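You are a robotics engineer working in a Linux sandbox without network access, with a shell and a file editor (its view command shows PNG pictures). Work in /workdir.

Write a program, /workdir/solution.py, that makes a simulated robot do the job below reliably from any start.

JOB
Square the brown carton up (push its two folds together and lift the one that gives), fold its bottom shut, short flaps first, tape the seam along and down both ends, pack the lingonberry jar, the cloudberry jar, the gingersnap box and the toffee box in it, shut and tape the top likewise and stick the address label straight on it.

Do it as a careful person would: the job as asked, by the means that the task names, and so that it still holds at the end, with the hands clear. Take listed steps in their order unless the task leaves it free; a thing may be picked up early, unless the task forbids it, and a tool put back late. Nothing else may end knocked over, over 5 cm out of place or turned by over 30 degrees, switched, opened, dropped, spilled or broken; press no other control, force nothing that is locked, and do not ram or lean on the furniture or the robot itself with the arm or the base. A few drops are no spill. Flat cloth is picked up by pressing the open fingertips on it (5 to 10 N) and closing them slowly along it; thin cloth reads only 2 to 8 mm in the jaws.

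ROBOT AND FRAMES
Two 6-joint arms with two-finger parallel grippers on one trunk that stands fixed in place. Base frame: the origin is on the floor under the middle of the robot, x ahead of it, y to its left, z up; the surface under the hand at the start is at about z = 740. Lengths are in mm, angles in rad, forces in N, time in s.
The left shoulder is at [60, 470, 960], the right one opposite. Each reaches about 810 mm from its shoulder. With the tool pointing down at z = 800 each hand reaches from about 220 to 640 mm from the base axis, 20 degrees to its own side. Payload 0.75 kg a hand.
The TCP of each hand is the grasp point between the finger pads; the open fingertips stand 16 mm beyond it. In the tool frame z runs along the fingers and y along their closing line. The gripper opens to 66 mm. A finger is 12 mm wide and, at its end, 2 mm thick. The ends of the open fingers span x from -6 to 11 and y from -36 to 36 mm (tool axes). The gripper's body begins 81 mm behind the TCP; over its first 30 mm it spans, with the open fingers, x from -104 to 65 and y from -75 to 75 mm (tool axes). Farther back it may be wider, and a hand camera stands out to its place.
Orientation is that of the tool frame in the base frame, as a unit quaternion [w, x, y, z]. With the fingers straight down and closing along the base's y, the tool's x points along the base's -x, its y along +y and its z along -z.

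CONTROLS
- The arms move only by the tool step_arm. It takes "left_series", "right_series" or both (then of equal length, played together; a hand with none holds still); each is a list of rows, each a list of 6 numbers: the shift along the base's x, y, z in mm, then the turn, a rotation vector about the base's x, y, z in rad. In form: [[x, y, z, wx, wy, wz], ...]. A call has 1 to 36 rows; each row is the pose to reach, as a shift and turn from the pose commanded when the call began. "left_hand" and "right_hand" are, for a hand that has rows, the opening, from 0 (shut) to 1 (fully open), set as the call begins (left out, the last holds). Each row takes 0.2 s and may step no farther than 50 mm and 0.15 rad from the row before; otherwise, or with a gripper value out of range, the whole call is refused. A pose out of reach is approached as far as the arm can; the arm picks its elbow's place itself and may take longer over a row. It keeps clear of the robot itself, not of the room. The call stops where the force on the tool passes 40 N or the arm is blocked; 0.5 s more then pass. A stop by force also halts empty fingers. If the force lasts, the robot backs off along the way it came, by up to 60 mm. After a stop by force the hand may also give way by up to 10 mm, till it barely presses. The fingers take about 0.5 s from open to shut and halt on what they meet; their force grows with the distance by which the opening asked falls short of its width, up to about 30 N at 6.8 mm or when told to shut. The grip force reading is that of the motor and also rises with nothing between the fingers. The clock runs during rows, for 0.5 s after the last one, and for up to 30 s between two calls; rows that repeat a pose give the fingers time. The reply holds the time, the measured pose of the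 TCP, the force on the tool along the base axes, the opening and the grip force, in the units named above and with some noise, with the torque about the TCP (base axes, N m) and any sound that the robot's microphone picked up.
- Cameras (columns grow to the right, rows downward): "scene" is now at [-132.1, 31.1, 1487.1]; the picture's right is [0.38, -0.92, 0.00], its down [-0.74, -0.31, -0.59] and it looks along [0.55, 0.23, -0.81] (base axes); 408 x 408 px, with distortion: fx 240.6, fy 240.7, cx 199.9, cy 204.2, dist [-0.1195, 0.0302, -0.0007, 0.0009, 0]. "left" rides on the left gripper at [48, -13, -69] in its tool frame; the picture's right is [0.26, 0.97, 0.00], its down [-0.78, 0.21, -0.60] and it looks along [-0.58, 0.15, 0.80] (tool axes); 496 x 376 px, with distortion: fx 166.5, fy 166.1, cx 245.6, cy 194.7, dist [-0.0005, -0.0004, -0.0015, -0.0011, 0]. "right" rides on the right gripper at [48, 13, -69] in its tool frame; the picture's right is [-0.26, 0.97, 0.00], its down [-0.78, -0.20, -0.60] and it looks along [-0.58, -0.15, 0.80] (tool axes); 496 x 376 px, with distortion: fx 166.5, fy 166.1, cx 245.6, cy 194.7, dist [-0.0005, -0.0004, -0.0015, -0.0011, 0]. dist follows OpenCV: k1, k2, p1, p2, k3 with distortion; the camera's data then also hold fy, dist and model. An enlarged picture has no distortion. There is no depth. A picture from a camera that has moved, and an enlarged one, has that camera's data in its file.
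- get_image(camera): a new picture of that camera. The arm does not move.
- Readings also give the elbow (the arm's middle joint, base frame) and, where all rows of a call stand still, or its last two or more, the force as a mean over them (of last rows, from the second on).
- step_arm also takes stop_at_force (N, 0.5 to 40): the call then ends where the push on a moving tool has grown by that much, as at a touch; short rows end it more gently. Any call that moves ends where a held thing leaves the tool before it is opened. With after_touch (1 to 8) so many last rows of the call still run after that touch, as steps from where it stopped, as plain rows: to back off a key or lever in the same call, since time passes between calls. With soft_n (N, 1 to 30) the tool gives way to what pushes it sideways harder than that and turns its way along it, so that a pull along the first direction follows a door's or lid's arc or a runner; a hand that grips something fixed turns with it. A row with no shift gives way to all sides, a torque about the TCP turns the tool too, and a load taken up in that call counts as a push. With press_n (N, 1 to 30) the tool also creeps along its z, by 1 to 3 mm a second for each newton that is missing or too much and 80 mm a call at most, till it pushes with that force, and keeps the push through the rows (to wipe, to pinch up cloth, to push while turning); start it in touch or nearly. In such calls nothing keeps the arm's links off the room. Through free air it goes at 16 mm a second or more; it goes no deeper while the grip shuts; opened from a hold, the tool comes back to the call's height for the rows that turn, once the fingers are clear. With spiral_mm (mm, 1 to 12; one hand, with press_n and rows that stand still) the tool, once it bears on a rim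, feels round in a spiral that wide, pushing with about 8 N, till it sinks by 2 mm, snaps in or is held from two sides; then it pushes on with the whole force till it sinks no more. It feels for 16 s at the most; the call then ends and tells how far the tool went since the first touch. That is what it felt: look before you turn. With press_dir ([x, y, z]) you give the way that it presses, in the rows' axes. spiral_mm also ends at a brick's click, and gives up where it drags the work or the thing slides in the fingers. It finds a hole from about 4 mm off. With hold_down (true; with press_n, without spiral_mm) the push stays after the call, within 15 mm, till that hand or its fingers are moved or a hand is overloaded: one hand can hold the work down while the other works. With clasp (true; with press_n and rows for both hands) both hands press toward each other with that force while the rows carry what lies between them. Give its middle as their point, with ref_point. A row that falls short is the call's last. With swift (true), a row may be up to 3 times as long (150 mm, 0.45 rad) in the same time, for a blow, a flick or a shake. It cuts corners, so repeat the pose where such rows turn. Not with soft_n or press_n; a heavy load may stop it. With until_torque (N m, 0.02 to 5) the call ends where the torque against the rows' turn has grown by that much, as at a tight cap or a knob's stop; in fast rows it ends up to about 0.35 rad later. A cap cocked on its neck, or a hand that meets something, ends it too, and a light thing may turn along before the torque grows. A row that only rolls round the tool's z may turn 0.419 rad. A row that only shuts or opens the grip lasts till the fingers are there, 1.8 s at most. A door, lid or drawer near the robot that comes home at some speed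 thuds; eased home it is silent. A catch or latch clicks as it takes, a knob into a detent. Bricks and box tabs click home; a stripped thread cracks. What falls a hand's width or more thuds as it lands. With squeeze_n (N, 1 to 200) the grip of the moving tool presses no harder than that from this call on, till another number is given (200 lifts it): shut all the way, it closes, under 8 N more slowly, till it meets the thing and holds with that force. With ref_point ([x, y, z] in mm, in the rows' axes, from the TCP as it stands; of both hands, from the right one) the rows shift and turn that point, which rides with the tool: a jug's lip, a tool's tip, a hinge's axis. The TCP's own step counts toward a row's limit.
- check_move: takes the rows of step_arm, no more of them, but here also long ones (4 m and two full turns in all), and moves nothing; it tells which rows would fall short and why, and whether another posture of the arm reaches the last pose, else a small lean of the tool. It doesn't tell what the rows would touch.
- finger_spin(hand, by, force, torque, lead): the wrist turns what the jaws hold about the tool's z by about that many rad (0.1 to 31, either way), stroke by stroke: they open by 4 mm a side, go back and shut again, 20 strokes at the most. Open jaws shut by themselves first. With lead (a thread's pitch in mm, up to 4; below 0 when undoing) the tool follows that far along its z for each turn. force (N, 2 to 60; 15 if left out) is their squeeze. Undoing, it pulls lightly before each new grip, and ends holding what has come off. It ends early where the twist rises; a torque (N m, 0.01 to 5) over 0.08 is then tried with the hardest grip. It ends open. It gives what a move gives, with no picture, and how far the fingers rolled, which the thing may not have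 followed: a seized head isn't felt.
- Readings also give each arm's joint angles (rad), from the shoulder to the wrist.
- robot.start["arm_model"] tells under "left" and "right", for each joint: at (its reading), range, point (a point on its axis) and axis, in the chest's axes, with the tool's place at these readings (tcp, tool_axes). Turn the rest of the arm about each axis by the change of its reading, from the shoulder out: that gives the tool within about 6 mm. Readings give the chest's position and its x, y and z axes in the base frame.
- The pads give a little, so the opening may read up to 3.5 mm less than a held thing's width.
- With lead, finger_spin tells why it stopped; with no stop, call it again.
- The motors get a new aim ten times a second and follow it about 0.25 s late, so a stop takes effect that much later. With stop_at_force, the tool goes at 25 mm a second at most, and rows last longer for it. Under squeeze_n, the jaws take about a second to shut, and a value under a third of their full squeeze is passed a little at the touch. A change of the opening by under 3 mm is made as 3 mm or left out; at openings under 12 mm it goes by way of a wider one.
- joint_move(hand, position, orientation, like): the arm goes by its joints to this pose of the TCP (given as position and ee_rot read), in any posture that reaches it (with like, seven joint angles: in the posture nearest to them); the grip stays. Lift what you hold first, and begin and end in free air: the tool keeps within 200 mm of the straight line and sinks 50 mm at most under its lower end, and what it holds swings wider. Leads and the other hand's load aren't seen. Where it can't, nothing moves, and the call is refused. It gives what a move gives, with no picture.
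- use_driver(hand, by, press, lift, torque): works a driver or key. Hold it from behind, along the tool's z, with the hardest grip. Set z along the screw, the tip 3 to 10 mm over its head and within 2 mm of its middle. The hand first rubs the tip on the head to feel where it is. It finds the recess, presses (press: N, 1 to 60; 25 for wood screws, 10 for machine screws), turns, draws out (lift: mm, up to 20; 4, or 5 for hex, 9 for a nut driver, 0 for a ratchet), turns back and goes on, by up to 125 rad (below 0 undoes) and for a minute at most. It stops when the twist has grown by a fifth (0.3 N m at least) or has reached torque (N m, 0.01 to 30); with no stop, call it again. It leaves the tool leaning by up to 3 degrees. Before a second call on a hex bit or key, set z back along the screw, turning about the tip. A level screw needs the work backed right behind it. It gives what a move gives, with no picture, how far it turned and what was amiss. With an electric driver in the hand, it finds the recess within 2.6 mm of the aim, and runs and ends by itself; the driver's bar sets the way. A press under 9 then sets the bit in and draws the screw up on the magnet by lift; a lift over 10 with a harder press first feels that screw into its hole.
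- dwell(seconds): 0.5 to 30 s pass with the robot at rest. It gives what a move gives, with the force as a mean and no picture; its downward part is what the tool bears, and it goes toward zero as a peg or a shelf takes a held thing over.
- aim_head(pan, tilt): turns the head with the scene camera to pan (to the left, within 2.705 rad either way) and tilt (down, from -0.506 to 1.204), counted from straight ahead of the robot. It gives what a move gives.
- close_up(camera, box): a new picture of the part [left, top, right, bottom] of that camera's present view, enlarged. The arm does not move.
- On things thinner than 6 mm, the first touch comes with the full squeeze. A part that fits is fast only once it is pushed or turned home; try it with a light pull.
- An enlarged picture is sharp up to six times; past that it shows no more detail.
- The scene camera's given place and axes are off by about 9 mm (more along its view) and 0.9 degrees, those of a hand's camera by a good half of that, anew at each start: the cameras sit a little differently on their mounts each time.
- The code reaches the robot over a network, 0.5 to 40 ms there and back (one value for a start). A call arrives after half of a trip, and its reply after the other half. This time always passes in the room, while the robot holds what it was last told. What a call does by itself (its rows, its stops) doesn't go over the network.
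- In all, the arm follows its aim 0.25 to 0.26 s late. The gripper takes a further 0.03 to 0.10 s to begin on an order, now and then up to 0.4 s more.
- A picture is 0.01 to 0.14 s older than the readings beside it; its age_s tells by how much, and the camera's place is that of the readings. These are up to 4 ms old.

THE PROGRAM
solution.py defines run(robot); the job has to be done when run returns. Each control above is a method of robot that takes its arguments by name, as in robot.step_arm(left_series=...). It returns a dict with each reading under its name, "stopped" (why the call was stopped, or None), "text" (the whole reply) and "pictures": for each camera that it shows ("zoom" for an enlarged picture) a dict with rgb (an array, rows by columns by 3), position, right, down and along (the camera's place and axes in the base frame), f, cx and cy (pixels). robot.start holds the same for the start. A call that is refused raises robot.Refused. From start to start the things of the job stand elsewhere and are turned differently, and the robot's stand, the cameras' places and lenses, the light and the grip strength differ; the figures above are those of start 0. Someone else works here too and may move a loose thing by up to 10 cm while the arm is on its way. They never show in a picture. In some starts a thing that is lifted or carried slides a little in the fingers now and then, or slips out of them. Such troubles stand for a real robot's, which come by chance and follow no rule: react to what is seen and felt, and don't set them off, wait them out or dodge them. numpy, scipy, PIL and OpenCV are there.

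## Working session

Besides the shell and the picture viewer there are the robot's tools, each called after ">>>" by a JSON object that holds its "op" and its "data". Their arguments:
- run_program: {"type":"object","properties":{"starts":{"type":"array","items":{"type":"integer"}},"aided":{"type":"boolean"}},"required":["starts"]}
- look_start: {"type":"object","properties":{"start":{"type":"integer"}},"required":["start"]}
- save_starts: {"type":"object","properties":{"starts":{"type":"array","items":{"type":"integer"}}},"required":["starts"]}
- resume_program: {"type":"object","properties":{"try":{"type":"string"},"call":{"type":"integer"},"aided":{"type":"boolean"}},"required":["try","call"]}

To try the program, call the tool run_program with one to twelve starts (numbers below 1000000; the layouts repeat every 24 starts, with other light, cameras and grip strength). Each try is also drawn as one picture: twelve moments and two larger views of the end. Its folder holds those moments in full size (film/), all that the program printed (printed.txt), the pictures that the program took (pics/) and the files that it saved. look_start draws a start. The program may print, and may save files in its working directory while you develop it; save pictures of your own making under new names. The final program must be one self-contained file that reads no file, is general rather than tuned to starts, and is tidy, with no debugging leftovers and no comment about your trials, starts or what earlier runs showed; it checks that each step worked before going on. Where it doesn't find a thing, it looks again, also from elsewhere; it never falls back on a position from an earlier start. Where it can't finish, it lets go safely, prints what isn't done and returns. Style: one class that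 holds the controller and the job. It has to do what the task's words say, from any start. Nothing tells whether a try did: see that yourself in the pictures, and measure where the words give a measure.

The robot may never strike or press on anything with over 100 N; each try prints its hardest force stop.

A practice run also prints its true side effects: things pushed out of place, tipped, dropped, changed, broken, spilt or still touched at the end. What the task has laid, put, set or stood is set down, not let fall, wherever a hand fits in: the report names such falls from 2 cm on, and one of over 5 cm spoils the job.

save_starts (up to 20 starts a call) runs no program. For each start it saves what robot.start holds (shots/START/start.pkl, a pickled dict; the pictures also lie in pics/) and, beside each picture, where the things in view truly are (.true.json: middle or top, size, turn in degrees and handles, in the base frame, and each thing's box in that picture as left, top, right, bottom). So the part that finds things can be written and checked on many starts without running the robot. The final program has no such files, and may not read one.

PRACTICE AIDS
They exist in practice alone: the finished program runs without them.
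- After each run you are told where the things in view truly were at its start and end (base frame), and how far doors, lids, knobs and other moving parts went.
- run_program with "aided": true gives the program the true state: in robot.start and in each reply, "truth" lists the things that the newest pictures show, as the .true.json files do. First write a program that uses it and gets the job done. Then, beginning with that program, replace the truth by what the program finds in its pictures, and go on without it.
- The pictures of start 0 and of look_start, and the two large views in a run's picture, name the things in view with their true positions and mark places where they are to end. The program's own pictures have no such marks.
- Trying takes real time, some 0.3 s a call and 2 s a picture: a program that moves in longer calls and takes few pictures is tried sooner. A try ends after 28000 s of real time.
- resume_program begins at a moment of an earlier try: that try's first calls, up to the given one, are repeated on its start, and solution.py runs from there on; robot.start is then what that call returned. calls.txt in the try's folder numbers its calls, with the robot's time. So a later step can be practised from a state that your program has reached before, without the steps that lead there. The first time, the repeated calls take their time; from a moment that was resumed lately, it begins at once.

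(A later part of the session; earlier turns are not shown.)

```bash
cd /workdir/dev; cat c4_shape.py
```

```text
CARD = 3.5
SIZES = dict(zip(ITEMS, (vec(85, 50, 40), vec(70, 45, 35), vec(52, 52, 66), vec(52, 52, 66))))
SIDES = ('near', 'right', 'far', 'left')
END = 103.5                                 # from the carton's middle to the outside of an end wall
BOTTOM_UP, UPRIGHT = 175.0, 105.5           # height of the shut end above the table
ROLLER, ROLLER_RADIUS = vec(141.5, -50.5, 0), 12.0
FIRST, LAST = 158.0, -168.0                 # where the roller begins and ends on the carton's outline
SPLAYED = vec(-58, 0, -58, 0)                # where the flaps rest while the carton is packed
ASTRIDE = 58.0                              # the opening of the hand that folds the bottom's first long flap
CLASPING = {'left': 0, 'right': 40}          # the openings of the hands that clasp the carton
HOLDING = 40.0                              # the opening of the hand that holds the taped flaps down, clear of the creases
TAPING = {'left': 1, 'right': -1}           # the sides to which the wrists are bent
FLAT = 12.0                                 # the lean up to which the carton counts as flat
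ROLLS = (0, 9, -9, 18, -18, 25, -25)         # how far the hand may be rolled to take a box
GAPE = 12.0                                 # how much wider than an item the hand opens
HANDLE = 22.0                               # the width of the tape gun's handle
LABEL = vec(76, 114)
LABEL_PLACE = -26.0                         # how far from the seam its middle goes
LABEL_PINCH = 14.0                          # how far the fingertips reach onto it
GUN_HEIGHT = 29.0                           # of its middle plane when it lies on its side
GUN = [block((-153, -29, -18), (-14, -7, 18)), block((-14, -16, -27), (94, 33, 29)), block((16, -46, -27), (64, 63, 29)),
       block((-2, -34, -27), (82, 51, 29)), block((70, -45, -29), (135, -20, 29)), block((128, -63, -29), (154, -26, 29))]
GUN_PINCH = (vec(-38, -18, -4), tool(180))  # the hand on the handle, its camera toward the nose
GUN_GRASP = relative(GUN_PINCH, (np.zeros(3), np.eye(3)))


def lying_carton(x, y, yaw, lean=90.0, shut=False):
    """The carton on a long wall whose middle is at x, y; its `upper` end faces the robot."""
    floor = (vec(x, y, TABLE), rz(yaw))
    return {'floor': floor, 'frame': within(floor, (vec(70 * cos(lean), 0, CARD + 70 * sin(lean)), rx(90))), 'lean': lean,
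            'upper': np.zeros(4), 'lower': np.full(4, 90.0 * shut), 'top': None}


def yaw_of(frame):
    return bearing(frame[1][:, 0])


def squared(flat, shove):
    return lying_carton(*(flat['floor'][0] + shove * flat['floor'][1][:, 0])[:2], yaw_of(flat['floor']))


def item_boxes(name, frame):
    x, y, z = SIZES[name] / 2
    if 'jar' in name:
        return placed(frame, [(np.zeros(3), rz(a), vec(x, 0.42 * y, z)) for a in (0, 45, 90, 135)])
    return placed(frame, [block((-x, -y, -z), (x, y, z))])


def standing_carton(x, y, yaw, top, upper=(0, 0, 0, 0), lean=90.0):
    floor = (vec(x, y, TABLE), rz(yaw))
    return {'floor': floor, 'frame': raised(floor, top - 54), 'lean': lean, 'upper': vec(*upper),
            'lower': np.full(4, 90.0 * (top == UPRIGHT)), 'top': top}


def carton_panels(carton):
    """Walls and flaps as boxes, by side and part."""
    slant = 70 * vec(cos(carton['lean']), sin(carton['lean']), 0)
    panels = {}
    for k, side in enumerate(SIDES):
        long, way = k % 2 == 0, 1 if k in (1, 2) else -1
        half, height = (100, 50.5) if long else (70, 47.0)
        wall = within(carton['frame'], (way * (slant if long else vec(100, 0, 0)),
                                        rz(180 * (k // 2) + (0 if long else carton['lean']))))
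        panels[side, 'wall'] = placed(wall, [block((-half, -CARD, -height), (half, 0, height))])[0]
        for part, way in (('upper', 1), ('lower', -1)):
            hinge = within(wall, (way * height * UP, rx(-way * carton[part][k])))
            panels[side, part] = placed(hinge, [block((2.5 - half, -CARD, 0), (half - 2.5, 0, 70 * way))])[0]
    return panels


def carton_boxes(carton, *without):
    """The carton's panels, but for the upper flaps of the sides named."""
    return [b for (side, part), b in carton_panels(carton).items() if part != 'upper' or side not in without]


def on_floor(carton, poses):
    """A list of {hand: pose} in the carton's floor frame as a path for each hand."""
    return {h: [within(carton['floor'], p[h]) for p in poses] for h in poses[0]}


def lifted(poses, by):
    return {h: raised(p, by) for h, p in poses.items()}


def facing(hand, dip, skew=0.0, roll=0.0):
    """Tool axes, in the carton's floor frame, of a hand that points at the carton from its own end."""
    return tool(90 + 90 * SIDE[hand] + skew, dip, roll)


def carried(carton, goal, lift):
    """The carton's frames on the way to a goal frame, with its lowest edge `lift` above the table."""
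    corners = (skin(carton_boxes(carton), 500) - carton['frame'][0]) @ carton['frame'][1]
    frames = [between(carton['frame'], goal, part) for part in np.linspace(0, 1, 9)]
    return [carton['frame'], *[(vec(*p[:2], TABLE + lift - (corners @ r[2]).min()), r) for p, r in frames], goal]


def outline(top, way):
    """The roller's middle, and the outward normal, `way` mm from the middle of the seam, over the edge and down the end."""
    flat, radius = END - 6, ROLLER_RADIUS + 5
    angle = np.clip((abs(way) - flat) / radius, 0, math.pi / 2)
    normal = vec(np.sign(way) * math.sin(angle), 0, math.cos(angle))
    down = max(0.0, abs(way) - flat - radius * math.pi / 2)
    return vec(np.clip(way, -flat, flat), 0, top - 5 - down) + radius * normal, normal


def leading(axes, normal, spots):
    """Of the tool's spots the one that first meets a face with this normal."""
    return min(spots, key=lambda s: normal @ axes @ vec(*s))


def span(frames, carton):
    """Points on the carton at each of its frames."""
    points = (skin(carton_boxes(carton), 45) - carton['frame'][0]) @ carton['frame'][1]
    return np.array([p + points @ r.T for p, r in frames])


class Moves:
    # ------------------------------------------------- the hands at the carton
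    # Poses are in the carton's floor frame: x along it to the right, y away from the robot, z up from the table.

    @staticmethod
    def at_fold(hand, lean, squeeze, shove, across, dip, skew):
        """The left fingertips stop the left fold, and the right ones push the right fold up along its arc, while both
        shove the carton to the right. Past square, it rocks up on its right lower edge between them."""
        rock = np.interp(lean, (108, 150), (0, 34))
        along, out = (vec(cos(a), 0, sin(a)) for a in (lean - rock, lean - rock + 90))
        if hand == 'left':
            dip = np.interp(lean, (30, 80, 90, 112, 150), (dip, 42, 42, 37, 15))
            point = vec(min(0, 1.3 * squeeze) - np.interp(lean, (45, 88), (200, 202)), 0, 10.5 * cos(dip))
            if lean > 88:
                point = 200 * vec(-cos(rock), 0, sin(rock)) + 11 * along + 0.5 * out + 4 * UP
        else:
            dip, skew = np.interp(lean, (10, 30), (dip, 55)), np.interp(lean, (20, 80), (skew, 0))
            point = 140 * along + vec(-squeeze, 0, 2)
            if lean > 88:
                point = np.interp(lean, (115, 135), (140, 130)) * along + 3 * out + 4 * UP
        return reaching(vec(100 + np.interp(lean, (30, 80), (0, shove)), across, 0) + point, facing(hand, dip, -SIDE[hand] * skew), TOE)

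    @staticmethod
    def on_flat(hand, x, dip, skew):
        return reaching(vec(x, 0, np.interp(x, (-100, 40), (7, 12))), facing(hand, dip, skew), HEEL)

    @staticmethod
    def at_short_flap(hand, top, angle, skew):
        """The upper finger of the open hand on a short flap; the lower one stays outside the wall."""
        dip, radius = np.interp(angle, (90, 135, 145), (58, 66, 70)), np.interp(angle, (90, 105), (52, 50))
        side = SIDE[hand]
        axes = facing(hand, dip, skew, 90 * side)
        normal = vec(side * cos(angle), 0, sin(angle))
        point = vec(side * (100 - radius * sin(angle)), 0, top - 7 + radius * cos(angle)) + CARD * normal
        return reaching(point, axes, leading(axes, normal, [(5, y * np.sign(axes[2, 1]), TIP) for y in (33, 35)]))

    @staticmethod
    def at_long_flap(hand, top, angle, radius, side, skew, dip, inside=False):
        """The shut hand on the near flap (side -1) or on the far one. A flap that leans out is lifted by its edge."""
        axes = facing(hand, dip, skew * side * SIDE[hand])
        normal = vec(0, side * cos(angle), sin(angle))
        point = vec(SIDE[hand] * np.interp(angle, (45, 80), (0, 8)), side * (70 - radius * sin(angle)), top - CARD + radius * cos(angle))
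        corners = [(x, y, TIP) for x in (TOE[0], HEEL[0]) for y in (-3, 3)]
        if inside:
            return reaching(point, axes, leading(axes, -normal, corners))
        if angle < 0:
            point, normal = vec(0, side * (70 - 76 * sin(angle)), top - CARD + 70 * cos(angle) + radius - 70), vec(0, side, 0)
        return reaching(point + CARD * normal, axes, leading(axes, normal, corners))

    @staticmethod
    def astride(hand, top, angle, radius, side, skew, dip):
        """The inner finger of the open hand on a long flap; the outer one, lower down, keeps the wall from giving way."""
        axes = rx(-22 * side) @ facing(hand, dip, skew * side * SIDE[hand])
        normal = vec(0, side * cos(angle), sin(angle))
        point = vec(SIDE[hand] * 6, side * (70 - radius * sin(angle)), top - CARD + radius * cos(angle)) + CARD * normal
        inner = -side * np.sign(axes[1, 1]) * (ASTRIDE / 2 + 1)
        return reaching(point, axes, leading(axes, normal, [(x, inner, TIP) for x in (TOE[0], HEEL[0])]))

    @staticmethod
    def on_top(top, height, x, y, skew, dip):
        """The open left hand on the shut flaps."""
        return reaching(vec(x, y, top + height), facing('left', dip, skew), HEEL)

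    @staticmethod
    def at_seam(grasp, top, way, lean, off=0.0, y=0.0, tilt=0.0):
        """The right hand with the gun's roller `off` the carton's outline; at lean 0 the gun's nose points down.
        On the left end wall, a tilt lifts the wrist."""
        middle, normal = outline(top, way)
        axes = rx(-np.interp(lean, (35, 60), (0, tilt))) @ np.column_stack([(sin(lean), 0, -cos(lean)), (cos(lean), 0, sin(lean)), (0, -1, 0)])
        return carrier((middle + off * normal + vec(0, y, 0) - axes @ ROLLER, axes), grasp)

    def cutting(self, grasp, top):
        """The gun so far above the tape's end that its blade has cut the tape."""
        return raised(self.at_seam(grasp, top, LAST, 65, 22), 150)

    @staticmethod
    def at_end_wall(hand, frame, gap, roll, tilt):
        """The fingertips at an end wall, for a frame that lies midway between the hands and rolls with the carton.
        The right hand rolls along and bears the carton, so it has to stay about level: steep fingertips slip."""
        normal = SIDE[hand] * frame[1][:, 0]
        axes = (frame[1] if hand == 'right' else rz(yaw_of(frame))) @ facing(hand, 0, 0, -SIDE[hand] * roll)
        if hand == 'right' and -axes[2, 0] * sin(tilt) > 0.22:
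            tilt = math.degrees(math.asin(-0.22 / axes[2, 0]))
        axes = axes @ ry(tilt)
        return reaching(frame[0] + (END + gap) * normal, axes, leading(axes, normal, [TOE, HEEL]))

    # ------------------------------------------------------------ the variants

    @staticmethod
    def ways_of_each(carton, keys, poses):
        """For each hand its variants: poses(hand, *key) in the carton's floor frame, entered from above."""
        def ways(hand):
            for key in keys[hand]:
                path = [within(carton['floor'], p) for p in poses(hand, *key)]
                yield key, [raised(path[0], 55), *path]
        return {h: ways(h) for h in keys}

    def drag_ways(self, carton, goal):
        """Fingertips press on the flat carton and drag it; it takes both hands to turn it."""
        frames = [relative(carton['floor'], between(carton['floor'], goal['floor'], t)) for t in np.linspace(0, 1, 5)]
        spots = {'left': -40, 'right': 160} if abs(yaw_of(frames[-1])) > 5 else {'right': 80}
        frames = frames if len(spots) == 2 else [(position, np.eye(3)) for position, _ in frames]
        keys = {h: [(x, d, s) for d in (70, 55, 45) for s in (0, 25, 50, -25)] for h, x in spots.items()}
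        return self.ways_of_each(carton, keys, lambda h, *key: [within(f, self.on_flat(h, *key)) for f in frames])

    def square_ways(self, carton, shove):
        def ways(across):
            keys = {h: [(across, d, s) for s in (0, 20, 38) for d in dips] for h, dips in (('left', (66, 62)), ('right', (55, 62)))}
            return self.ways_of_each(carton, keys, lambda h, *key: [self.at_fold(h, *s, shove, *key) for s in stations])

        stations = [(carton['lean'], -14)] + [s for s in ((10, 8), (30, 5), (80, 2), (110, 0), (130, 0), (146, 0)) if s[0] > carton['lean']]
        return tuple(map(ways, (0, -25, 25)))

    def short_flap_ways(self, carton):
        return self.ways_of_each(carton, dict.fromkeys(HANDS, ((0,), (12,), (-12,), (-22,))),
                                 lambda h, skew: [self.at_short_flap(h, carton['top'], a, skew) for a in (-25, 30, 90, 135, 160)])

    def long_flap_path(self, carton, hand, side, skew, dip, x=0.0):
        top, start = carton['top'], min(0, carton['upper'][1 + side])
        stations = [(part * start, 55) for part in (1, 0.7, 0.35) if start < -12 or part == 1]
        stations += [(0, 55), (20, 55), (45, 55), (60, 52), (75, 50), (95, 48)]
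        path = [self.at_long_flap(hand, top, *station, side, skew, dip) for station in stations]
        outside = path[0][0] + vec(0, 20 * side, -2), path[0][1]
        return [within(carton['floor'], (p + vec(SIDE[hand] * x, 0, 0), r)) for p, r in (raised(outside, 70), outside, *path)]

    def astride_path(self, carton, hand, side, skew, dip):
        stations = ((min(0, carton['upper'][1 + side]), 55), (20, 55), (45, 54), (60, 50), (75, 46), (95, 43))
        path = [self.astride(hand, carton['top'], *station, side, skew, dip) for station in stations]
        outside = path[0][0] + vec(0, 20 * side, -2), path[0][1]
        return [within(carton['floor'], pose) for pose in (raised(outside, 70), outside, *path)]

    def long_flap_ways(self, carton, hand, side):
        for x, dip, skew in itertools.product((0, 16, 32), (50, 60), (12, 0, 25, -12)):
            yield (skew, dip, x), {hand: self.long_flap_path(carton, hand, side, skew, dip, x)}

    def second_flap_rooms(self, carton, without=()):
        """For each hand and side that the long flaps may be begun with, the room for the other hand on the other side."""
        return {(h, side): self.room_for(self.long_flap_ways(carton, OTHER[h], -side), 0, -30, without) for side in (-1, 1) for h in HANDS}

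    def first_flap_ways(self, carton, without=()):
        """One hand folds a long flap. Meanwhile the other one holds the empty carton by the opposite flap,
< truncated lines 259-299 >
...xis=0) + 10
                apart = self.clearance('left', left, [], self.arm_boxes('right', right[1], HANDLE, gun), HOLDING, []) - 4
                rooms = np.minimum(np.minimum(apart, reach), room)
                k = np.argmax(rooms + 0.05 * np.minimum(np.minimum(apart, reach), 40))
                best = max(best, (rooms[k], lean, tilt, holds[k]), key=lambda b: b[0])
        return best

    def pinch_ways(self, carton, goal):
        """A hand pinches a flap and carries the carton to its goal."""
        frames = carried(carton, goal['frame'], 12)
        panels = carton_panels(carton)
        pinches = [(h, 2, 0, facing(h, dip)) for h in HANDS[::-1] for dip in (70, 55, 85)]
        if carton['top'] is None:
            pinches += [(h, 2 - SIDE[h], across * SIDE[h], rx(-90) @ tool(90, dip)) for h in HANDS[::-1]
                        for dip, across in ((48, -13), (35, 5), (25, 25))]
        for key, (hand, k, across, axes) in enumerate(pinches):
            pinch = within(relative(carton['frame'], panels[SIDES[k], 'upper']), (vec(across, 0, 18), rz(-90 * k) @ axes))
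            path = [within(f, pinch) for f in frames]
            entry = backed((path[0][0] + 20 * carton['frame'][1][:, 2], path[0][1]), 36)
            yield key, {hand: [entry, *path, raised(path[-1], 50)]}

    def clasp_ways(self, carton, goal):
        """The hands clasp the carton by its ends and roll it a quarter turn away from the robot, to its goal."""
        lying = carton['top'] is None
        middle = relative(carton['frame'], (carton['frame'][0] + carton['floor'][1] @ vec(0, -16 if lying else -24, 28 if lying else 14), carton['floor'][1]))
        frames = [within(f, middle) for f in carried(carton, (goal['frame'][0], goal['frame'][1] @ rx(180 * (not lying))), 16)]
        keys = {'left': [(roll, tilt) for tilt in (48, 56, 40) for roll in (0, 25, -25)],
                'right': ((90, 33), (90, 24), (90, 42), (70, 33), (55, 33))}

        def ways(hand):
            for key in keys[hand]:
                path = [self.at_end_wall(hand, f, gap, *key) for f, gap in ((frames[0], 22), *zip(frames, [0] * 11), (frames[-1], 22))]
                yield key, [raised(path[0], 40), *path, raised(path[-1], 40)]
        return {h: ways(h) for h in HANDS}

    @staticmethod
    def gun_ways(gun, grasp=GUN_GRASP):
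        """The right hand takes the lying gun by its handle and rolls it up on its nose, so that it can't swivel."""
        for skew, lean in ((0, 0), (6, 0), (-6, 0), (6, 6), (12, 6), (12, 12), (16, 16), (-12, 0)):
            path = [carrier((vec(*gun[0][:2], TABLE + 63 * sin(a) + GUN_HEIGHT * cos(a)), gun[1] @ rx(a)), grasp) for a in (0, 22, 34, 46, 58, 66)]
            first = path[0][0] + 20 * sin(lean) * UP, gun[1] @ rx(lean) @ rz(skew) @ gun[1].T @ path[0][1]
            yield (skew, lean), {'right': [raised(first, 70), first, *path[1:-1], raised(path[-1], 130)]}

    @staticmethod
    def item_grasp(name, dip):
        """The tool's pose in an item's frame."""
        return vec(0, 0, SIZES[name][2] / 2 - (12 if 'jar' in name else 7)), tool(0, dip)

    def item_ways(self, hand, name, frame, dips, rolls):
        """Down onto an item, or onto its place, from above. A box may be taken with the hand rolled to one side."""
        toward = bearing(frame[0] - shoulder_of(hand))
        yaws = toward + np.arange(0, 360, 30) if 'jar' in name else yaw_of(frame) + vec(0, 180)
        for roll, dip in itertools.product((0,) if 'jar' in name else rolls, dips):
            for yaw in sorted(yaws, key=lambda a: abs(wrap(a - toward))):
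                position, axes = within((frame[0], rz(yaw)), self.item_grasp(name, dip))
                pose = position, rz(yaw) @ rx(roll) @ rz(-yaw) @ axes
                yield dip, {hand: [raised(pose, 75), pose]}

    def packing_ways(self, name, dip):
        """The jars go in the middle, and the boxes at the ends, where the hand has to lean inward with them."""
        half, end = SIZES[name] / 2, 1 - 2 * (len(self.packed) % 2)
        for heading in (90, -90):
            if 'jar' in name:
                frames = [(vec(0, y * end, 5 + half[2]), rz(heading)) for y in (32, 30)]
            else:
                frames = [within((vec(x * end, y * np.sign(heading), 8), ry(-lean * end)), (vec(end * half[1], 0, half[2]), rz(heading)))
                          for x, lean in ((42, 22), (39, 22), (41, 26), (38, 18)) for y in (60 - half[0], 50 - half[0])]
            for frame in frames:
                frame = within(self.carton['floor'], frame)
                pose = within(frame, self.item_grasp(name, dip))
                yield frame, {'right': [raised(pose, 185), raised(pose, 60), pose]}

    @staticmethod
    def label_grasp(skew, dip, roll):
        """The tool's pose in the frame of the label's pinched end; x runs along the label."""
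        return reaching(np.zeros(3), tool(skew, dip, roll), (4, 0, TIP))

    def peel_ways(self, label):
        """The left hand pinches the end of the label that hangs over the feeder's edge, and draws it off."""
        end = within(label, (vec(0, LABEL_PINCH - LABEL[1] / 2, 0), rz(90)))
        for dip, skew, roll in itertools.product((12, 20), (0, -15, 15, -30, 30, -45), (90, -90)):
            pose = within(end, self.label_grasp(skew, dip, roll))
            path = [raised(backed(pose, 45), 30), backed(pose, 45), pose, raised(pose, 60), raised(pose, 130)]
            yield (skew, dip, roll), {'left': path}

    def over_top(self, key, y, height, slope, x=0.0):
        """The left hand with the label's pinched end at a height over the carton, and the label sloping down from it."""
        end = vec(x + LABEL_PINCH - LABEL[1] / 2, y, UPRIGHT + height), ry(slope)
        return within(end, self.label_grasp(*key))

    def on_label(self, x, y, skew, dip):
        return reaching(vec(x, y, UPRIGHT), facing('right', dip, skew), HEEL)

    def wipe_ways(self, y):
        for dip, skew in itertools.product((55, 65, 45), (0, 12, -12)):
            yield (skew, dip), {'right': [within(self.carton['floor'], self.on_label(x, y, skew, dip)) for x in (50, -52)]}

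    # -------------------------------------------------------------- the places

    def foot_room(self, carton, frames, without=()):
        """How far the carton keeps from other things at these frames."""
        return gaps(span(frames, carton), self.obstacles('carton', *without)).min()

    def carrying_room(self, carton, goal):
        """The room on the way to a goal; the carton needn't keep farther from anything than it is now."""
        frames = carried(carton, goal['frame'], 12)
        return min(self.foot_room(carton, frames[1:]) + max(5, 15 - self.foot_room(carton, frames[:1])), self.foot_room(goal, frames[-1:]) + 5)

    @staticmethod
    def best_of(candidates, tests, enough, least=-12.0):
        """The first candidate that has enough room in all tests, else the one with the most: its room and itself."""
        best = (least, None)
        for candidate in candidates:
            room = np.inf
            for test in tests:
                room = min(room, test(candidate, best[0] + 1))
                if room <= best[0] + 1.5:
                    break
            else:
                best = (room, candidate)
                if room >= enough:
                    break
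        return best

    def room_for(self, ways, opening, beat, without=(), **options):
        return self.choose(ways, self.obstacles('carton', *without), [], 12, beat, openings=for_both(opening), **options)[0]

    def rolling_room(self, carton, goal, beat):
        return self.room_for(self.clasp_ways(carton, goal), CLASPING, beat, kink=0.4)

    def standing_place(self, lying, top, beat=-12.0):
        """Where a lying carton can be stood up, and whether that takes both hands."""
        x, y = lying['floor'][0][:2]
        yaw = yaw_of(lying['floor'])
        pinched = ((standing_carton(u, v, w, top), False) for w in (yaw, -90) for v in (y, y + 40, y - 40) for u in (330, 300, 360, 275))
        clasped = ((standing_carton(u, v, w, top), True) for w in (yaw, -80) for v in (y, y + 40) for u in (x, 400, 370))
        return self.best_of(itertools.chain(pinched, clasped), [
            lambda c, b: self.carrying_room(lying, c[0]),
            lambda c, b: self.rolling_room(lying, c[0], max(b, beat)) - 3 if c[1] else self.room_for(self.pinch_ways(lying, c[0]), 30, max(b, beat))], 7)

    def squaring_place(self, flat):
        """Where there is room to square the flat carton up, best also to stand it up, and how far to shove it."""
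        x, y = within(flat['floor'], (vec(70, 0, 0), np.eye(3)))[0][:2]
        yaw = yaw_of(flat['floor'])
        moves = sorted(itertools.product(range(310, 491, 20), range(-160, 161, 20), {-90, -80, -70, -100, yaw}),
                       key=lambda m: math.hypot(m[0] - 440, m[1], 2 * (m[2] - yaw), 2 * (m[2] + 80)))
        places = [lying_carton(u - 70 * cos(w), y + v - 70 * sin(w), w, flat['lean']) for u, v, w in moves]
        least = min(self.foot_room(flat, [flat['frame']]) - 1, 8)
        places = [flat] + [c for c in places if self.foot_room(flat, [between(flat['frame'], c['frame'], t) for t in (0.3, 0.6, 1)]) >= least]
        tests = [lambda c, b: self.room_for(self.square_ways(*c), 0, b),
                 lambda c, b: np.inf if c[0] is flat else self.room_for(self.drag_ways(flat, c[0]), 66, b),
                 lambda c, b: self.foot_room(squared(*c), [squared(*c)['frame']]) - 5,
                 lambda c, b: self.standing_place(squared(*c), BOTTOM_UP, b)[0]]
        best = self.best_of(((c, shove) for c in places if c['floor'][0][0] > 400 for shove in (45, 0, 80)), tests, 7, 4)
        return best if best[1] else self.best_of(((c, shove) for c in places for shove in (45, 0, 80)), tests[:3], 7)

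    def lying_place(self, carton, beat=-12.0):
        """Where the carton, its bottom taped, can be rolled over and then stood up."""
        y = carton['floor'][0][1]
        places = (lying_carton(u, y + v, w, shut=True) for w in (-70, -85) for v in (-30, 0, -70) for u in (420, 400, 445, 380, 470))
        return self.best_of(places, [
            lambda c, b: self.foot_room(carton, carried(carton, (c['frame'][0], c['frame'][1] @ rx(180)), 16)[1:]) + 5,
            lambda c, b: self.rolling_room(carton, c, max(b, beat)),
            lambda c, b: self.standing_place(c, UPRIGHT, max(b, beat))[0] + 3], 10)

    def working_place(self, top):
        """Where the hands have room to shut and tape the carton."""
        gone = ITEMS if top == UPRIGHT else ()
        free = self.obstacles('carton', 'gun', *gone)
        grips = {'left': 66, 'right': 22}
        shut = lambda c: {**c, 'upper': np.full(4, 90.0)}
        opened = lambda c: {**c, 'upper': SPLAYED * (top == UPRIGHT)}
        tests = [lambda c, b: self.foot_room(c, [c['frame']]) + 5,
                 lambda c, b: self.room_for(self.pinch_ways(c, c), 30, b - 5) + 5,
                 lambda c, b: self.last_end_way(shut(c), GUN_GRASP, free, min(b, 14))[0],
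                 lambda c, b: self.room_for(self.short_flap_ways(c), 66, b, gone) + 5,
                 lambda c, b: max(self.second_flap_rooms(opened(c), gone).values()) + 5,
                 lambda c, b: self.room_for(self.first_flap_ways(opened(c), gone), 50, b - 5, gone) + 5,
                 lambda c, b: self.choose(self.first_end_ways(shut(c), GUN_GRASP), free, carton_boxes(shut(c)), 20, b, openings=grips,
                                          held={'right': placed(GUN_GRASP, GUN)}, bends=TAPING)[0]]
        if top == BOTTOM_UP:
            tests.append(lambda c, b: self.lying_place(shut(c), b - 5)[0] + 5)
        else:
            tests.append(lambda c, b: self.room_for(self.splay_ways(c), 0, b - 5) + 5)
        spots = sorted(itertools.product(range(300, 421, 20), range(-220, -39, 20), (-42, -50, -58, -66)),
                       key=lambda s: math.hypot(s[0] - 360, s[1] + 130, 4 * (s[2] + 50)))
        return self.best_of((standing_carton(*s, top) for s in spots), tests, 11 if top == BOTTOM_UP else 6.5)

    def item_in_hand(self, name, dip):
        return placed(relative(self.item_grasp(name, dip), (np.zeros(3), np.eye(3))), [block(-SIZES[name] / 2, SIZES[name] / 2)])

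    def ways_in(self, name):
        """For each dip of the right hand that leaves it about the most room in the carton: the item's place and the path."""
        sides = [b for (_, part), b in carton_panels(self.carton).items() if part != 'lower']
        found = {dip: self.choose(self.packing_ways(name, dip), self.obstacles('carton', name) + sides, [], 6, bends={'right': 1},
                                  openings={'right': SIZES[name][1] + 8}, held={'right': [] if 'jar' in name else self.item_in_hand(name, dip)})
                 for dip in (78, 85, 70, 62)}
        least = min(4, max(f[0] for f in found.values()) - 1)
        return {dip: (f[1], f[2]['right']) for dip, f in found.items() if f[0] >= least}

    def item_room(self, hand, name, frame, dips, beat=-np.inf, rolls=(0,)):
        return self.choose(self.item_ways(hand, name, frame, dips, rolls), self.obstacles(name), [], 6, beat,
                           openings={hand: SIZES[name][1] + GAPE}, bends={hand: 1})

    def free_places(self, name, spots, apart):
        """The item's frames at those spots where it stands firmly, on the table or on the board, and apart from other things."""
        half, others = SIZES[name] / 2, self.obstacles(name, 'board')
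        for (x, y), yaw in itertools.product(spots, (0,) if 'jar' in name else (-90, -65, -115, -40)):
            points = vec(x, y, TABLE + 4) + skin([block(-half * (1, 1, 0), half * (1, 1, 0))], 30) @ rz(yaw).T
            beside = gaps(points[:, None], self.world['board']).min() > 10
            if beside or gaps((points[:, None] + vec(x, y, TABLE + 4)) / 2, self.world['board']).max() < -3.9:
                if gaps((points + 15 * UP)[None], others, 100.0)[0] > apart:
                    yield vec(x, y, TABLE + 8 * (not beside) + half[2]), rz(yaw)

    def passing_place(self, name, left, right):
        """Where the left hand can set an item down for the right hand to take it, each at one of its dips."""
        spots = sorted(itertools.product(range(240, 481, 15), range(-210, 151, 15)), key=lambda p: math.hypot(p[0] - 300, p[1]))
        return self.best_of(self.free_places(name, spots, 18), [lambda f, b: self.item_room('right', name, f, right, b)[0],
                                                                lambda f, b: self.item_room('left', name, f, left, b)[0]], 6)

    def spare_place(self, name, dips):
        """Where the left hand can set an item down out of everything's way."""
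        start = self.things[name][0]
        spots = sorted(itertools.product(range(270, 511, 20), range(120, 601, 20)), key=lambda p: math.dist(p, start[:2]))
        return self.best_of(self.free_places(name, spots, 75), [lambda f, b: self.item_room('left', name, f, dips, b)[0]], 6)
```

```bash
cd /workdir/dev; sed -n 252,305p c4_shape.py; cat c3_plan.py
```

```text
    def second_flap_rooms(self, carton, without=()):
        """For each hand and side that the long flaps may be begun with, the room for the other hand on the other side."""
        return {(h, side): self.room_for(self.long_flap_ways(carton, OTHER[h], -side), 0, -30, without) for side in (-1, 1) for h in HANDS}

    def first_flap_ways(self, carton, without=()):
        """One hand folds a long flap. Meanwhile the other one holds the empty carton by the opposite flap,
        or keeps both short flaps of the packed one down."""
        top, panels, rooms = carton['top'], carton_panels(carton), self.second_flap_rooms(carton, without)
        rooms = {(h, side): room for (h, side), room in rooms.items() if carton['upper'][1 - side] < max(15, carton['upper'][1 + side] + 1)}
        beginnings = [key for key, room in rooms.items() if room >= min(max(rooms.values()), 6)]
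        for dip, (hand, side), (lean, way), skew in itertools.product((50, 40), beginnings, ((90, -1), (80, 1), (90, 1), (80, -1)), (0, 12, -12)):
            other, k = OTHER[hand], 1 - side
            if top == UPRIGHT:
                hold = within(carton['floor'], reaching(vec(0, -26 * side, top - 19), tool(90 * way * side, lean), (5, 0, TIP)))
            else:
                hold = within(panels[SIDES[k], 'upper'], (vec(0, 0, 18), rz(-90 * k) @ facing(other, lean - 22 + 10 * way)))
            path = self.long_flap_path(carton, hand, side, skew, dip, 62) if top == UPRIGHT else self.astride_path(carton, hand, side, skew, dip)
            yield (hand, side, skew, dip), {hand: path, other: [raised(hold, 85), hold]}

    def splay_ways(self, carton):
        """Each hand bends one long flap out of the way."""
        return tuple(self.ways_of_each(carton, {h: [(way * SIDE[h], s, d) for d in (50, 60) for s in (25, 12, 0, -12)] for h in HANDS},
                                       lambda h, *key: [self.at_long_flap(h, carton['top'], a, 55, *key, True) for a in (20, -30, -70, -110)])
                     for way in (1, -1))

    def first_end_ways(self, carton, grasp):
        top = carton['top']
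        for lean in (-65, -55, -45):
            gun = [self.at_seam(grasp, top, *p) for p in ((FIRST, lean, 25), (FIRST, lean), (124, lean), (95, -10), (25, -5))]
            for hold in ((-12, 0, 0, 45), (-12, 0, 0, 37), (-12, 0, 15, 37)):
                yield (lean, hold), on_floor(carton, [{'left': self.on_top(top, 0, *hold), 'right': g} for g in gun])

    def last_end_way(self, carton, grasp, avoid, beat=-np.inf):
        """The room, the gun's last lean and its tilt, and the left hand's hold for the left end, where the arms cross.
        Leaning the gun less and tilting it lift the hand off the robot's base, but the blade must not reach the wall."""
        top, walls, gun = carton['top'], carton_boxes(carton), placed(grasp, GUN)
        holds = list(itertools.product((10, -30), (0, 30), (-10, 15, -30, 35, -50), (45, 55, 35, 65)))
        best = (beat, None, None, None)
        for lean, tilt in ((78, 0), (78, 12), (74, 14), (70, 14)):
            stations = (-125, 78, 12), (-134, 78, -5), (LAST, lean)
            path = [self.at_seam(grasp, top, *p, tilt=tilt) for p in stations] + [self.cutting(grasp, top)]
            right, room = inverse('right', *map(np.array, zip(*[within(carton['floor'], p) for p in path])), TAPING['right'])
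            room = min(room.min() - 10, self.clearance('right', right, avoid, walls, HANDLE, gun).min() + 16)
            if room > best[0] and best[0] < 15:
                poses = [[within(carton['floor'], self.on_top(top, z, *hold)) for hold in holds] for z in (-6, 40)]
                (left, reach), (_, above) = (inverse('left', *map(np.array, zip(*p)), TAPING['left']) for p in poses)
                reach = np.min([reach, above, self.clearance('left', left, avoid, walls, HOLDING, []) - 4], axis=0) + 10
                apart = self.clearance('left', left, [], self.arm_boxes('right', right[1], HANDLE, gun), HOLDING, []) - 4
                rooms = np.minimum(np.minimum(apart, reach), room)
                k = np.argmax(rooms + 0.05 * np.minimum(np.minimum(apart, reach), 40))
                best = max(best, (rooms[k], lean, tilt, holds[k]), key=lambda b: b[0])
        return best


class Planner:
    BODY = [block((-300, -640, 0), (178, 640, 838))] + [block((-90, y - 110, 800), (135, y + 110, 1000)) for y in (-470, 470)]
    PALM = [block((-38, -76, -101), (19, 76, -76)), block((-115, -22, -141), (-38, 22, -95)),
            block((19, -30, -92), (65, 30, -72)), block((-32, -38, -137), (24, 38, -101)),
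            block((-28, -30, -225), (28, 30, -137))]
    PALM_SKIN = skin(PALM, 26)
    FOREARM = skin([block((-30, -32, -28), (290, 32, 28))], 45)

    # -------------------------------------------------------------- planning

    @staticmethod
    def finger_points(opening):
        """Points on the fingers, and which of them belong to the tips."""
        points = []
        for z in (16, 4, -8, -21, -34, -48, -62, -76):
            low, high = np.interp(z, (-57, 16), (-27, -2)), np.interp(z, (-57, 16), (27, 11))
            for y in (opening / 2, min(76, opening / 2 + 3 + 0.466 * (16 - z))):
                points += [(x, s * y, z) for x in (low, high) for s in (1, -1)]
        points = np.array(points)
        return points, points[:, 2] > -25

    def arm_boxes(self, hand, q, opening=None, held=None):
        elbow, _, upper, fore, _, _ = arm_frames(hand, q)
        half = (self.opening[hand] if opening is None else opening) / 2
        fingers = [block((-13, -half - 14, -10), (16, half + 14, 16)), block((-27, -half - 38, -76), (27, half + 38, -10))]
        return (placed(forward(hand, q), self.PALM + fingers + (self.held[hand] if held is None else held))
                + placed((elbow, fore), [block((-35, -35, -32), (300, 35, 32))])
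                + placed((shoulder_of(hand), upper), [block((-35, -50, 0), (80, 50, 330))]))

    def obstacles(self, *without):
        return self.BODY + [b for name, boxes in self.world.items() if name not in without for b in boxes]

    def clearance(self, hand, track, avoid, touch=None, opening=None, held=None):
        """The arm's least distance from the boxes and the table at each posture.
        With `touch`, the fingertips and what they hold may meet those boxes and the table."""
        elbow, wrist, upper, fore, _, axes = arm_frames(hand, np.asarray(track))
        ahead = np.cross(upper[..., 1], UP)
        fingers, tips = self.finger_points(self.opening[hand] if opening is None else opening)
        held = self.held[hand] if held is None else held
        ends = np.concatenate([fingers[tips]] + ([skin(held, 24)] if held else []))
        turned = np.swapaxes(axes, 1, 2)
        origin = (wrist + 200 * axes[..., 2])[:, None]
        body = origin + np.concatenate([fingers[~tips], self.PALM_SKIN]) @ turned
        ends = origin + ends @ turned
        forearm = elbow[:, None] + self.FOREARM @ np.swapaxes(fore, 1, 2)
        strict = avoid + list(touch or ())
        least = np.min([gaps(body, strict), gaps(forearm, strict), body[..., 2].min(axis=1) - TABLE,
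                        gaps(ends, avoid), np.einsum('ij,ij->i', wrist - shoulder_of(hand), ahead) - 70], axis=0)
        if hand == 'right' and self.grasp is not None:      # the gun would swivel in a steep hand
            least = np.minimum(least, 300 * (0.66 - np.abs(axes[:, 2, 2])))
        return least if touch is not None else np.minimum(least, ends[..., 2].min(axis=1) - TABLE)

    def rate(self, paths, avoid, touch=None, openings=None, held=None, beat=-np.inf, bends=None, kink=-1.0):
        """How well the hands can follow their poses: the least room (mm) to limits and obstacles, and the tracks.
        The wrists have to stay bent by `kink`."""
        openings, held, score, tracks = openings or {}, held or {}, 40.0, {}
        options = {}
        for hand, poses in subdivide(paths, 30, 0.17).items():
            options[hand] = []
            for bend in (bends[hand],) if bends else (1, -1):
                track, room = inverse(hand, *poses, bend)
                room = room.min() - 60 * max(0.0, np.abs(np.diff(track, axis=0)).max() - 0.5) - 4 * (bend < 0)
                room = min(room, 80 * (np.abs(track[:, 4]).min() - kink))
                options[hand].append((room, bend, track))
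            score = min(score, max(options[hand])[0])
        for hand, found in options.items():
            if score <= beat:
                return score, None
            tracks[hand] = max(found)[2]
            score = min(score, self.clearance(hand, tracks[hand], avoid, touch, openings.get(hand), held.get(hand)).min())
        if len(tracks) == 2 and score > beat:
            for k in np.unique(np.linspace(0, len(tracks['left']) - 1, 6).astype(int)):
                right = self.arm_boxes('right', tracks['right'][k], openings.get('right'), held.get('right'))
                score = min(score, 12 + self.clearance('left', tracks['left'][k:k + 1], [], right, openings.get('left'), []).min())
        return score, tracks

    def choose(self, variants, avoid, touch=None, enough=20.0, beat=-np.inf, **options):
        """The best of (key, paths) pairs, or the first with enough room: its room, key, paths and tracks.
        Hands that don't depend on each other come with their own (key, path) pairs; a tuple holds groups of variants."""
        best = (beat, None, None, None)
        if isinstance(variants, tuple):
            for group in variants:
                if best[0] < enough:
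                    best = max(best, self.choose(group, avoid, touch, enough, best[0], **options), key=lambda b: b[0])
            return best
        if isinstance(variants, dict):
            found = {}
            for hand, own in variants.items():
                found[hand] = self.choose(((key, {hand: path}) for key, path in own), avoid, touch, enough, beat, **options)
                if found[hand][2] is None:
                    return best
            variants = [({h: f[1] for h, f in found.items()}, {h: f[2][h] for h, f in found.items()})]
        for key, paths in variants:
            score, tracks = self.rate(paths, avoid, touch, beat=best[0] + 0.5, **options)
            if score > best[0] + 0.5:
                best = (score, key, paths, tracks)
                if score >= enough:
                    break
        return best

    def free_way(self, hand, goal, avoid, opening):
        """Postures from the arm's present one to `goal` between which it is clear of everything."""
        for options in ((28, 1.5, 0), (16, 1.5, 0), (22, 4, 250), (12, 8, 400), (6, 14, 800)):
            way = self.search_way(hand, goal, avoid, opening, *options)
            if way is not None:
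                return way
        raise Failed(f'the {hand} arm finds no free way')

    def search_way(self, hand, goal, avoid, opening, margin, give, tries):
        start = self.aim[hand]
        ends = self.clearance(hand, [start, goal], avoid, opening=opening)
        ends = np.minimum(np.maximum(ends - give, np.minimum(ends - 1.5, 1)), margin)
        tips = forward(hand, np.array([start, goal]))[0]

        def clear(a, b):
            way = np.linspace(a, b, 2 + int(np.abs((b - a) * (1.3, 1.3, 1, 0.5, 0.6, 0.4)).sum() / 0.04))
            away = np.linalg.norm(forward(hand, way)[0][:, None] - tips, axis=2)
            need = np.minimum((ends + np.maximum(away - 15, 0) * margin / 200).min(axis=1), margin)
            for part in (slice(None, None, 5), slice(None)):
                if (self.clearance(hand, way[part], avoid, opening=opening) < need[part]).any():
                    return False
            return True

        def exits(q):
            """Postures just above or behind one."""
            pose, found = forward(hand, q), [q]
            for up, back in ((50, 0), (0, 60), (60, 60), (130, 0), (130, 90), (220, 40)):
                near, room = inverse(hand, *raised(backed(pose, back), up), np.sign(q[4]))
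                if room > 0 and np.abs(near - q).max() < 1.2:
                    found.append(near)
            found += [q + vec(0, -lift, 0, 0, 0, 0) for lift in (0.2, 0.45, 0.8) if q[1] - lift > -1.2]
            return [e for e in found if e is q or clear(q, e)]

        def length(way):
            return np.abs(np.diff(way, axis=0) * (1.3, 1.3, 1, 0.5, 0.6, 0.5)).max(axis=1).sum() + 0.03 * len(way)

        def nearest(tree, q):
            return tree[np.argmin(np.linalg.norm((np.array([branch[-1] for branch in tree]) - q) * (1.3, 1.3, 1, 0.5, 0.6, 0.4), axis=1))]

        if clear(start, goal):
            return [goal]
        first, last = exits(start), exits(goal)
        for way in sorted(([start, a, b, goal] for a in first for b in last), key=length):
            if clear(way[1], way[2]):
                return way[1:]
        random = np.random.default_rng(tries)
        trees = [[start, q] for q in first], [[goal, q] for q in last]
        for attempt in range(tries):
            own, other = trees[attempt % 2], trees[1 - attempt % 2]
            target = (start + goal) / 2 + vec(0, -0.35, -0.2, 0, 0, 0) + random.normal(size=6) * (0.5, 0.35, 0.45, 1, 0.9, 0.6)
            target = np.clip(target, JOINT_RANGE[:, 0] + 0.2, JOINT_RANGE[:, 1] - 0.2)
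            branch = nearest(own, target)
            q = branch[-1] + (target - branch[-1]) * min(1, 0.6 / length([branch[-1], target]))
            if clear(branch[-1], q):
                own.append(branch + [q])
                if clear(q, nearest(other, q)[-1]):
                    way = (own[-1] + nearest(other, q)[::-1])[::1 - 2 * (attempt % 2)]
                    kept = [0]
                    while kept[-1] < len(way) - 1:
                        kept.append(next(k for k in range(len(way) - 1, 0, -1) if k == kept[-1] + 1 or clear(way[kept[-1]], way[k])))
                    return [way[k] for k in kept[1:]]
        return None

    def sweep(self, hand, way, pace):
        """A track through postures, easing in and out."""
        way = np.array([self.aim[hand], *way])
        fine = np.concatenate([way[:1]] + [np.linspace(a, b, 25)[1:] for a, b in zip(way, way[1:])])
        p, r = forward(hand, fine)
        steps = np.max([np.linalg.norm(np.diff(p, axis=0), axis=1) / 42, np.abs(np.diff(fine, axis=0)).max(axis=1) / 0.14,
                        np.linalg.norm(turn_of(r[1:] @ np.swapaxes(r[:-1], 1, 2)), axis=1) / 0.125], axis=0)
        rows = np.r_[0, np.cumsum(steps + 1e-6)] / pace
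        marks = np.r_[np.linspace(0, rows[-1], math.ceil(rows[-1]) + 1)[1:-1], rows[-1] - min(0.3, rows[-1] / 3), rows[-1]]
        return list(np.column_stack([np.interp(marks, rows, fine[:, j]) for j in range(6)]))

    def travel(self, goals, grips=None, pace=1.0, without=()):
        """Go to joint angles through free air, both arms at once where they keep clear of each other."""
        grips, avoid = grips or {}, self.obstacles(*without)
        widths = {**self.opening, **grips}
        if len(goals) == 2:
            tracks = {h: self.sweep(h, self.free_way(h, q, avoid, widths[h]), pace) for h, q in goals.items()}
            pairs = [[t[min(k, len(t) - 1)] for t in (tracks['left'], tracks['right'])]
                     for k in range(max(len(t) for t in tracks.values()))]
            apart = [self.clearance('left', [a], self.arm_boxes('right', b), opening=66)[0] for a, b in pairs]
            bent = all(np.abs(np.array(t)[:, 4]).min() > 0.1 for t in tracks.values())
            if bent and min(apart) >= min(25, apart[0] - 2, apart[-1] - 2) and self.play(tracks, grips):
                return self.arrive(*goals)
        for hand in sorted(goals, key=lambda h: SIDE[h] * forward(h, goals[h])[0][1]):
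            others = avoid + self.arm_boxes(OTHER[hand], self.aim[OTHER[hand]])
            for _ in range(3):
                track = self.sweep(hand, self.free_way(hand, goals[hand], others, widths[hand]), pace)
                if self.swing(hand, track, {hand: grips[hand]} if hand in grips else None):
                    break
                self.resync(hand)
            else:
                raise Failed(f'the {hand} arm does not get through')
            self.arrive(hand)

    def swing(self, hand, track, grips):
        for straight, part in itertools.groupby(track[:-1], key=lambda q: abs(q[4]) < 0.22):
            part = list(part)
            after = track[[q is part[-1] for q in track].index(True) + 1]
            if straight and after[4] * self.aim[hand][4] < 0:
                if not self.leap(hand, after):
                    return False
            elif after is not track[-1]:
                if not self.play({hand: part}, grips):
                    return False
            else:
                return self.play({hand: part + [after]}, grips)
        return self.play({hand: track[-1:]}, grips)

    def arrive(self, *hands):
        for hand in hands:
            if not self.held[hand]:
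                self.take_in(hand, 0.8 if np.linalg.norm(self.lag(hand)) > 3 else 0.25)

    def posture(self, hand, pose):
        (q, room), (flipped, other) = inverse(hand, *pose, 1), inverse(hand, *pose, -1)
        if max(room, other) < 0:
            raise Failed(f'the {hand} hand cannot reach {np.round(pose[0])}')
        return q if room > 0 else flipped

    def park(self, *hands, pace=1.0):
        goals = {h: self.posture(h, (vec(300, -520 * SIDE[h], 1090), DOWN)) for h in hands}
        goals = {h: q for h, q in goals.items() if np.abs(q - self.aim[h]).max() > 0.05}
        self.travel(goals, pace=pace)
```

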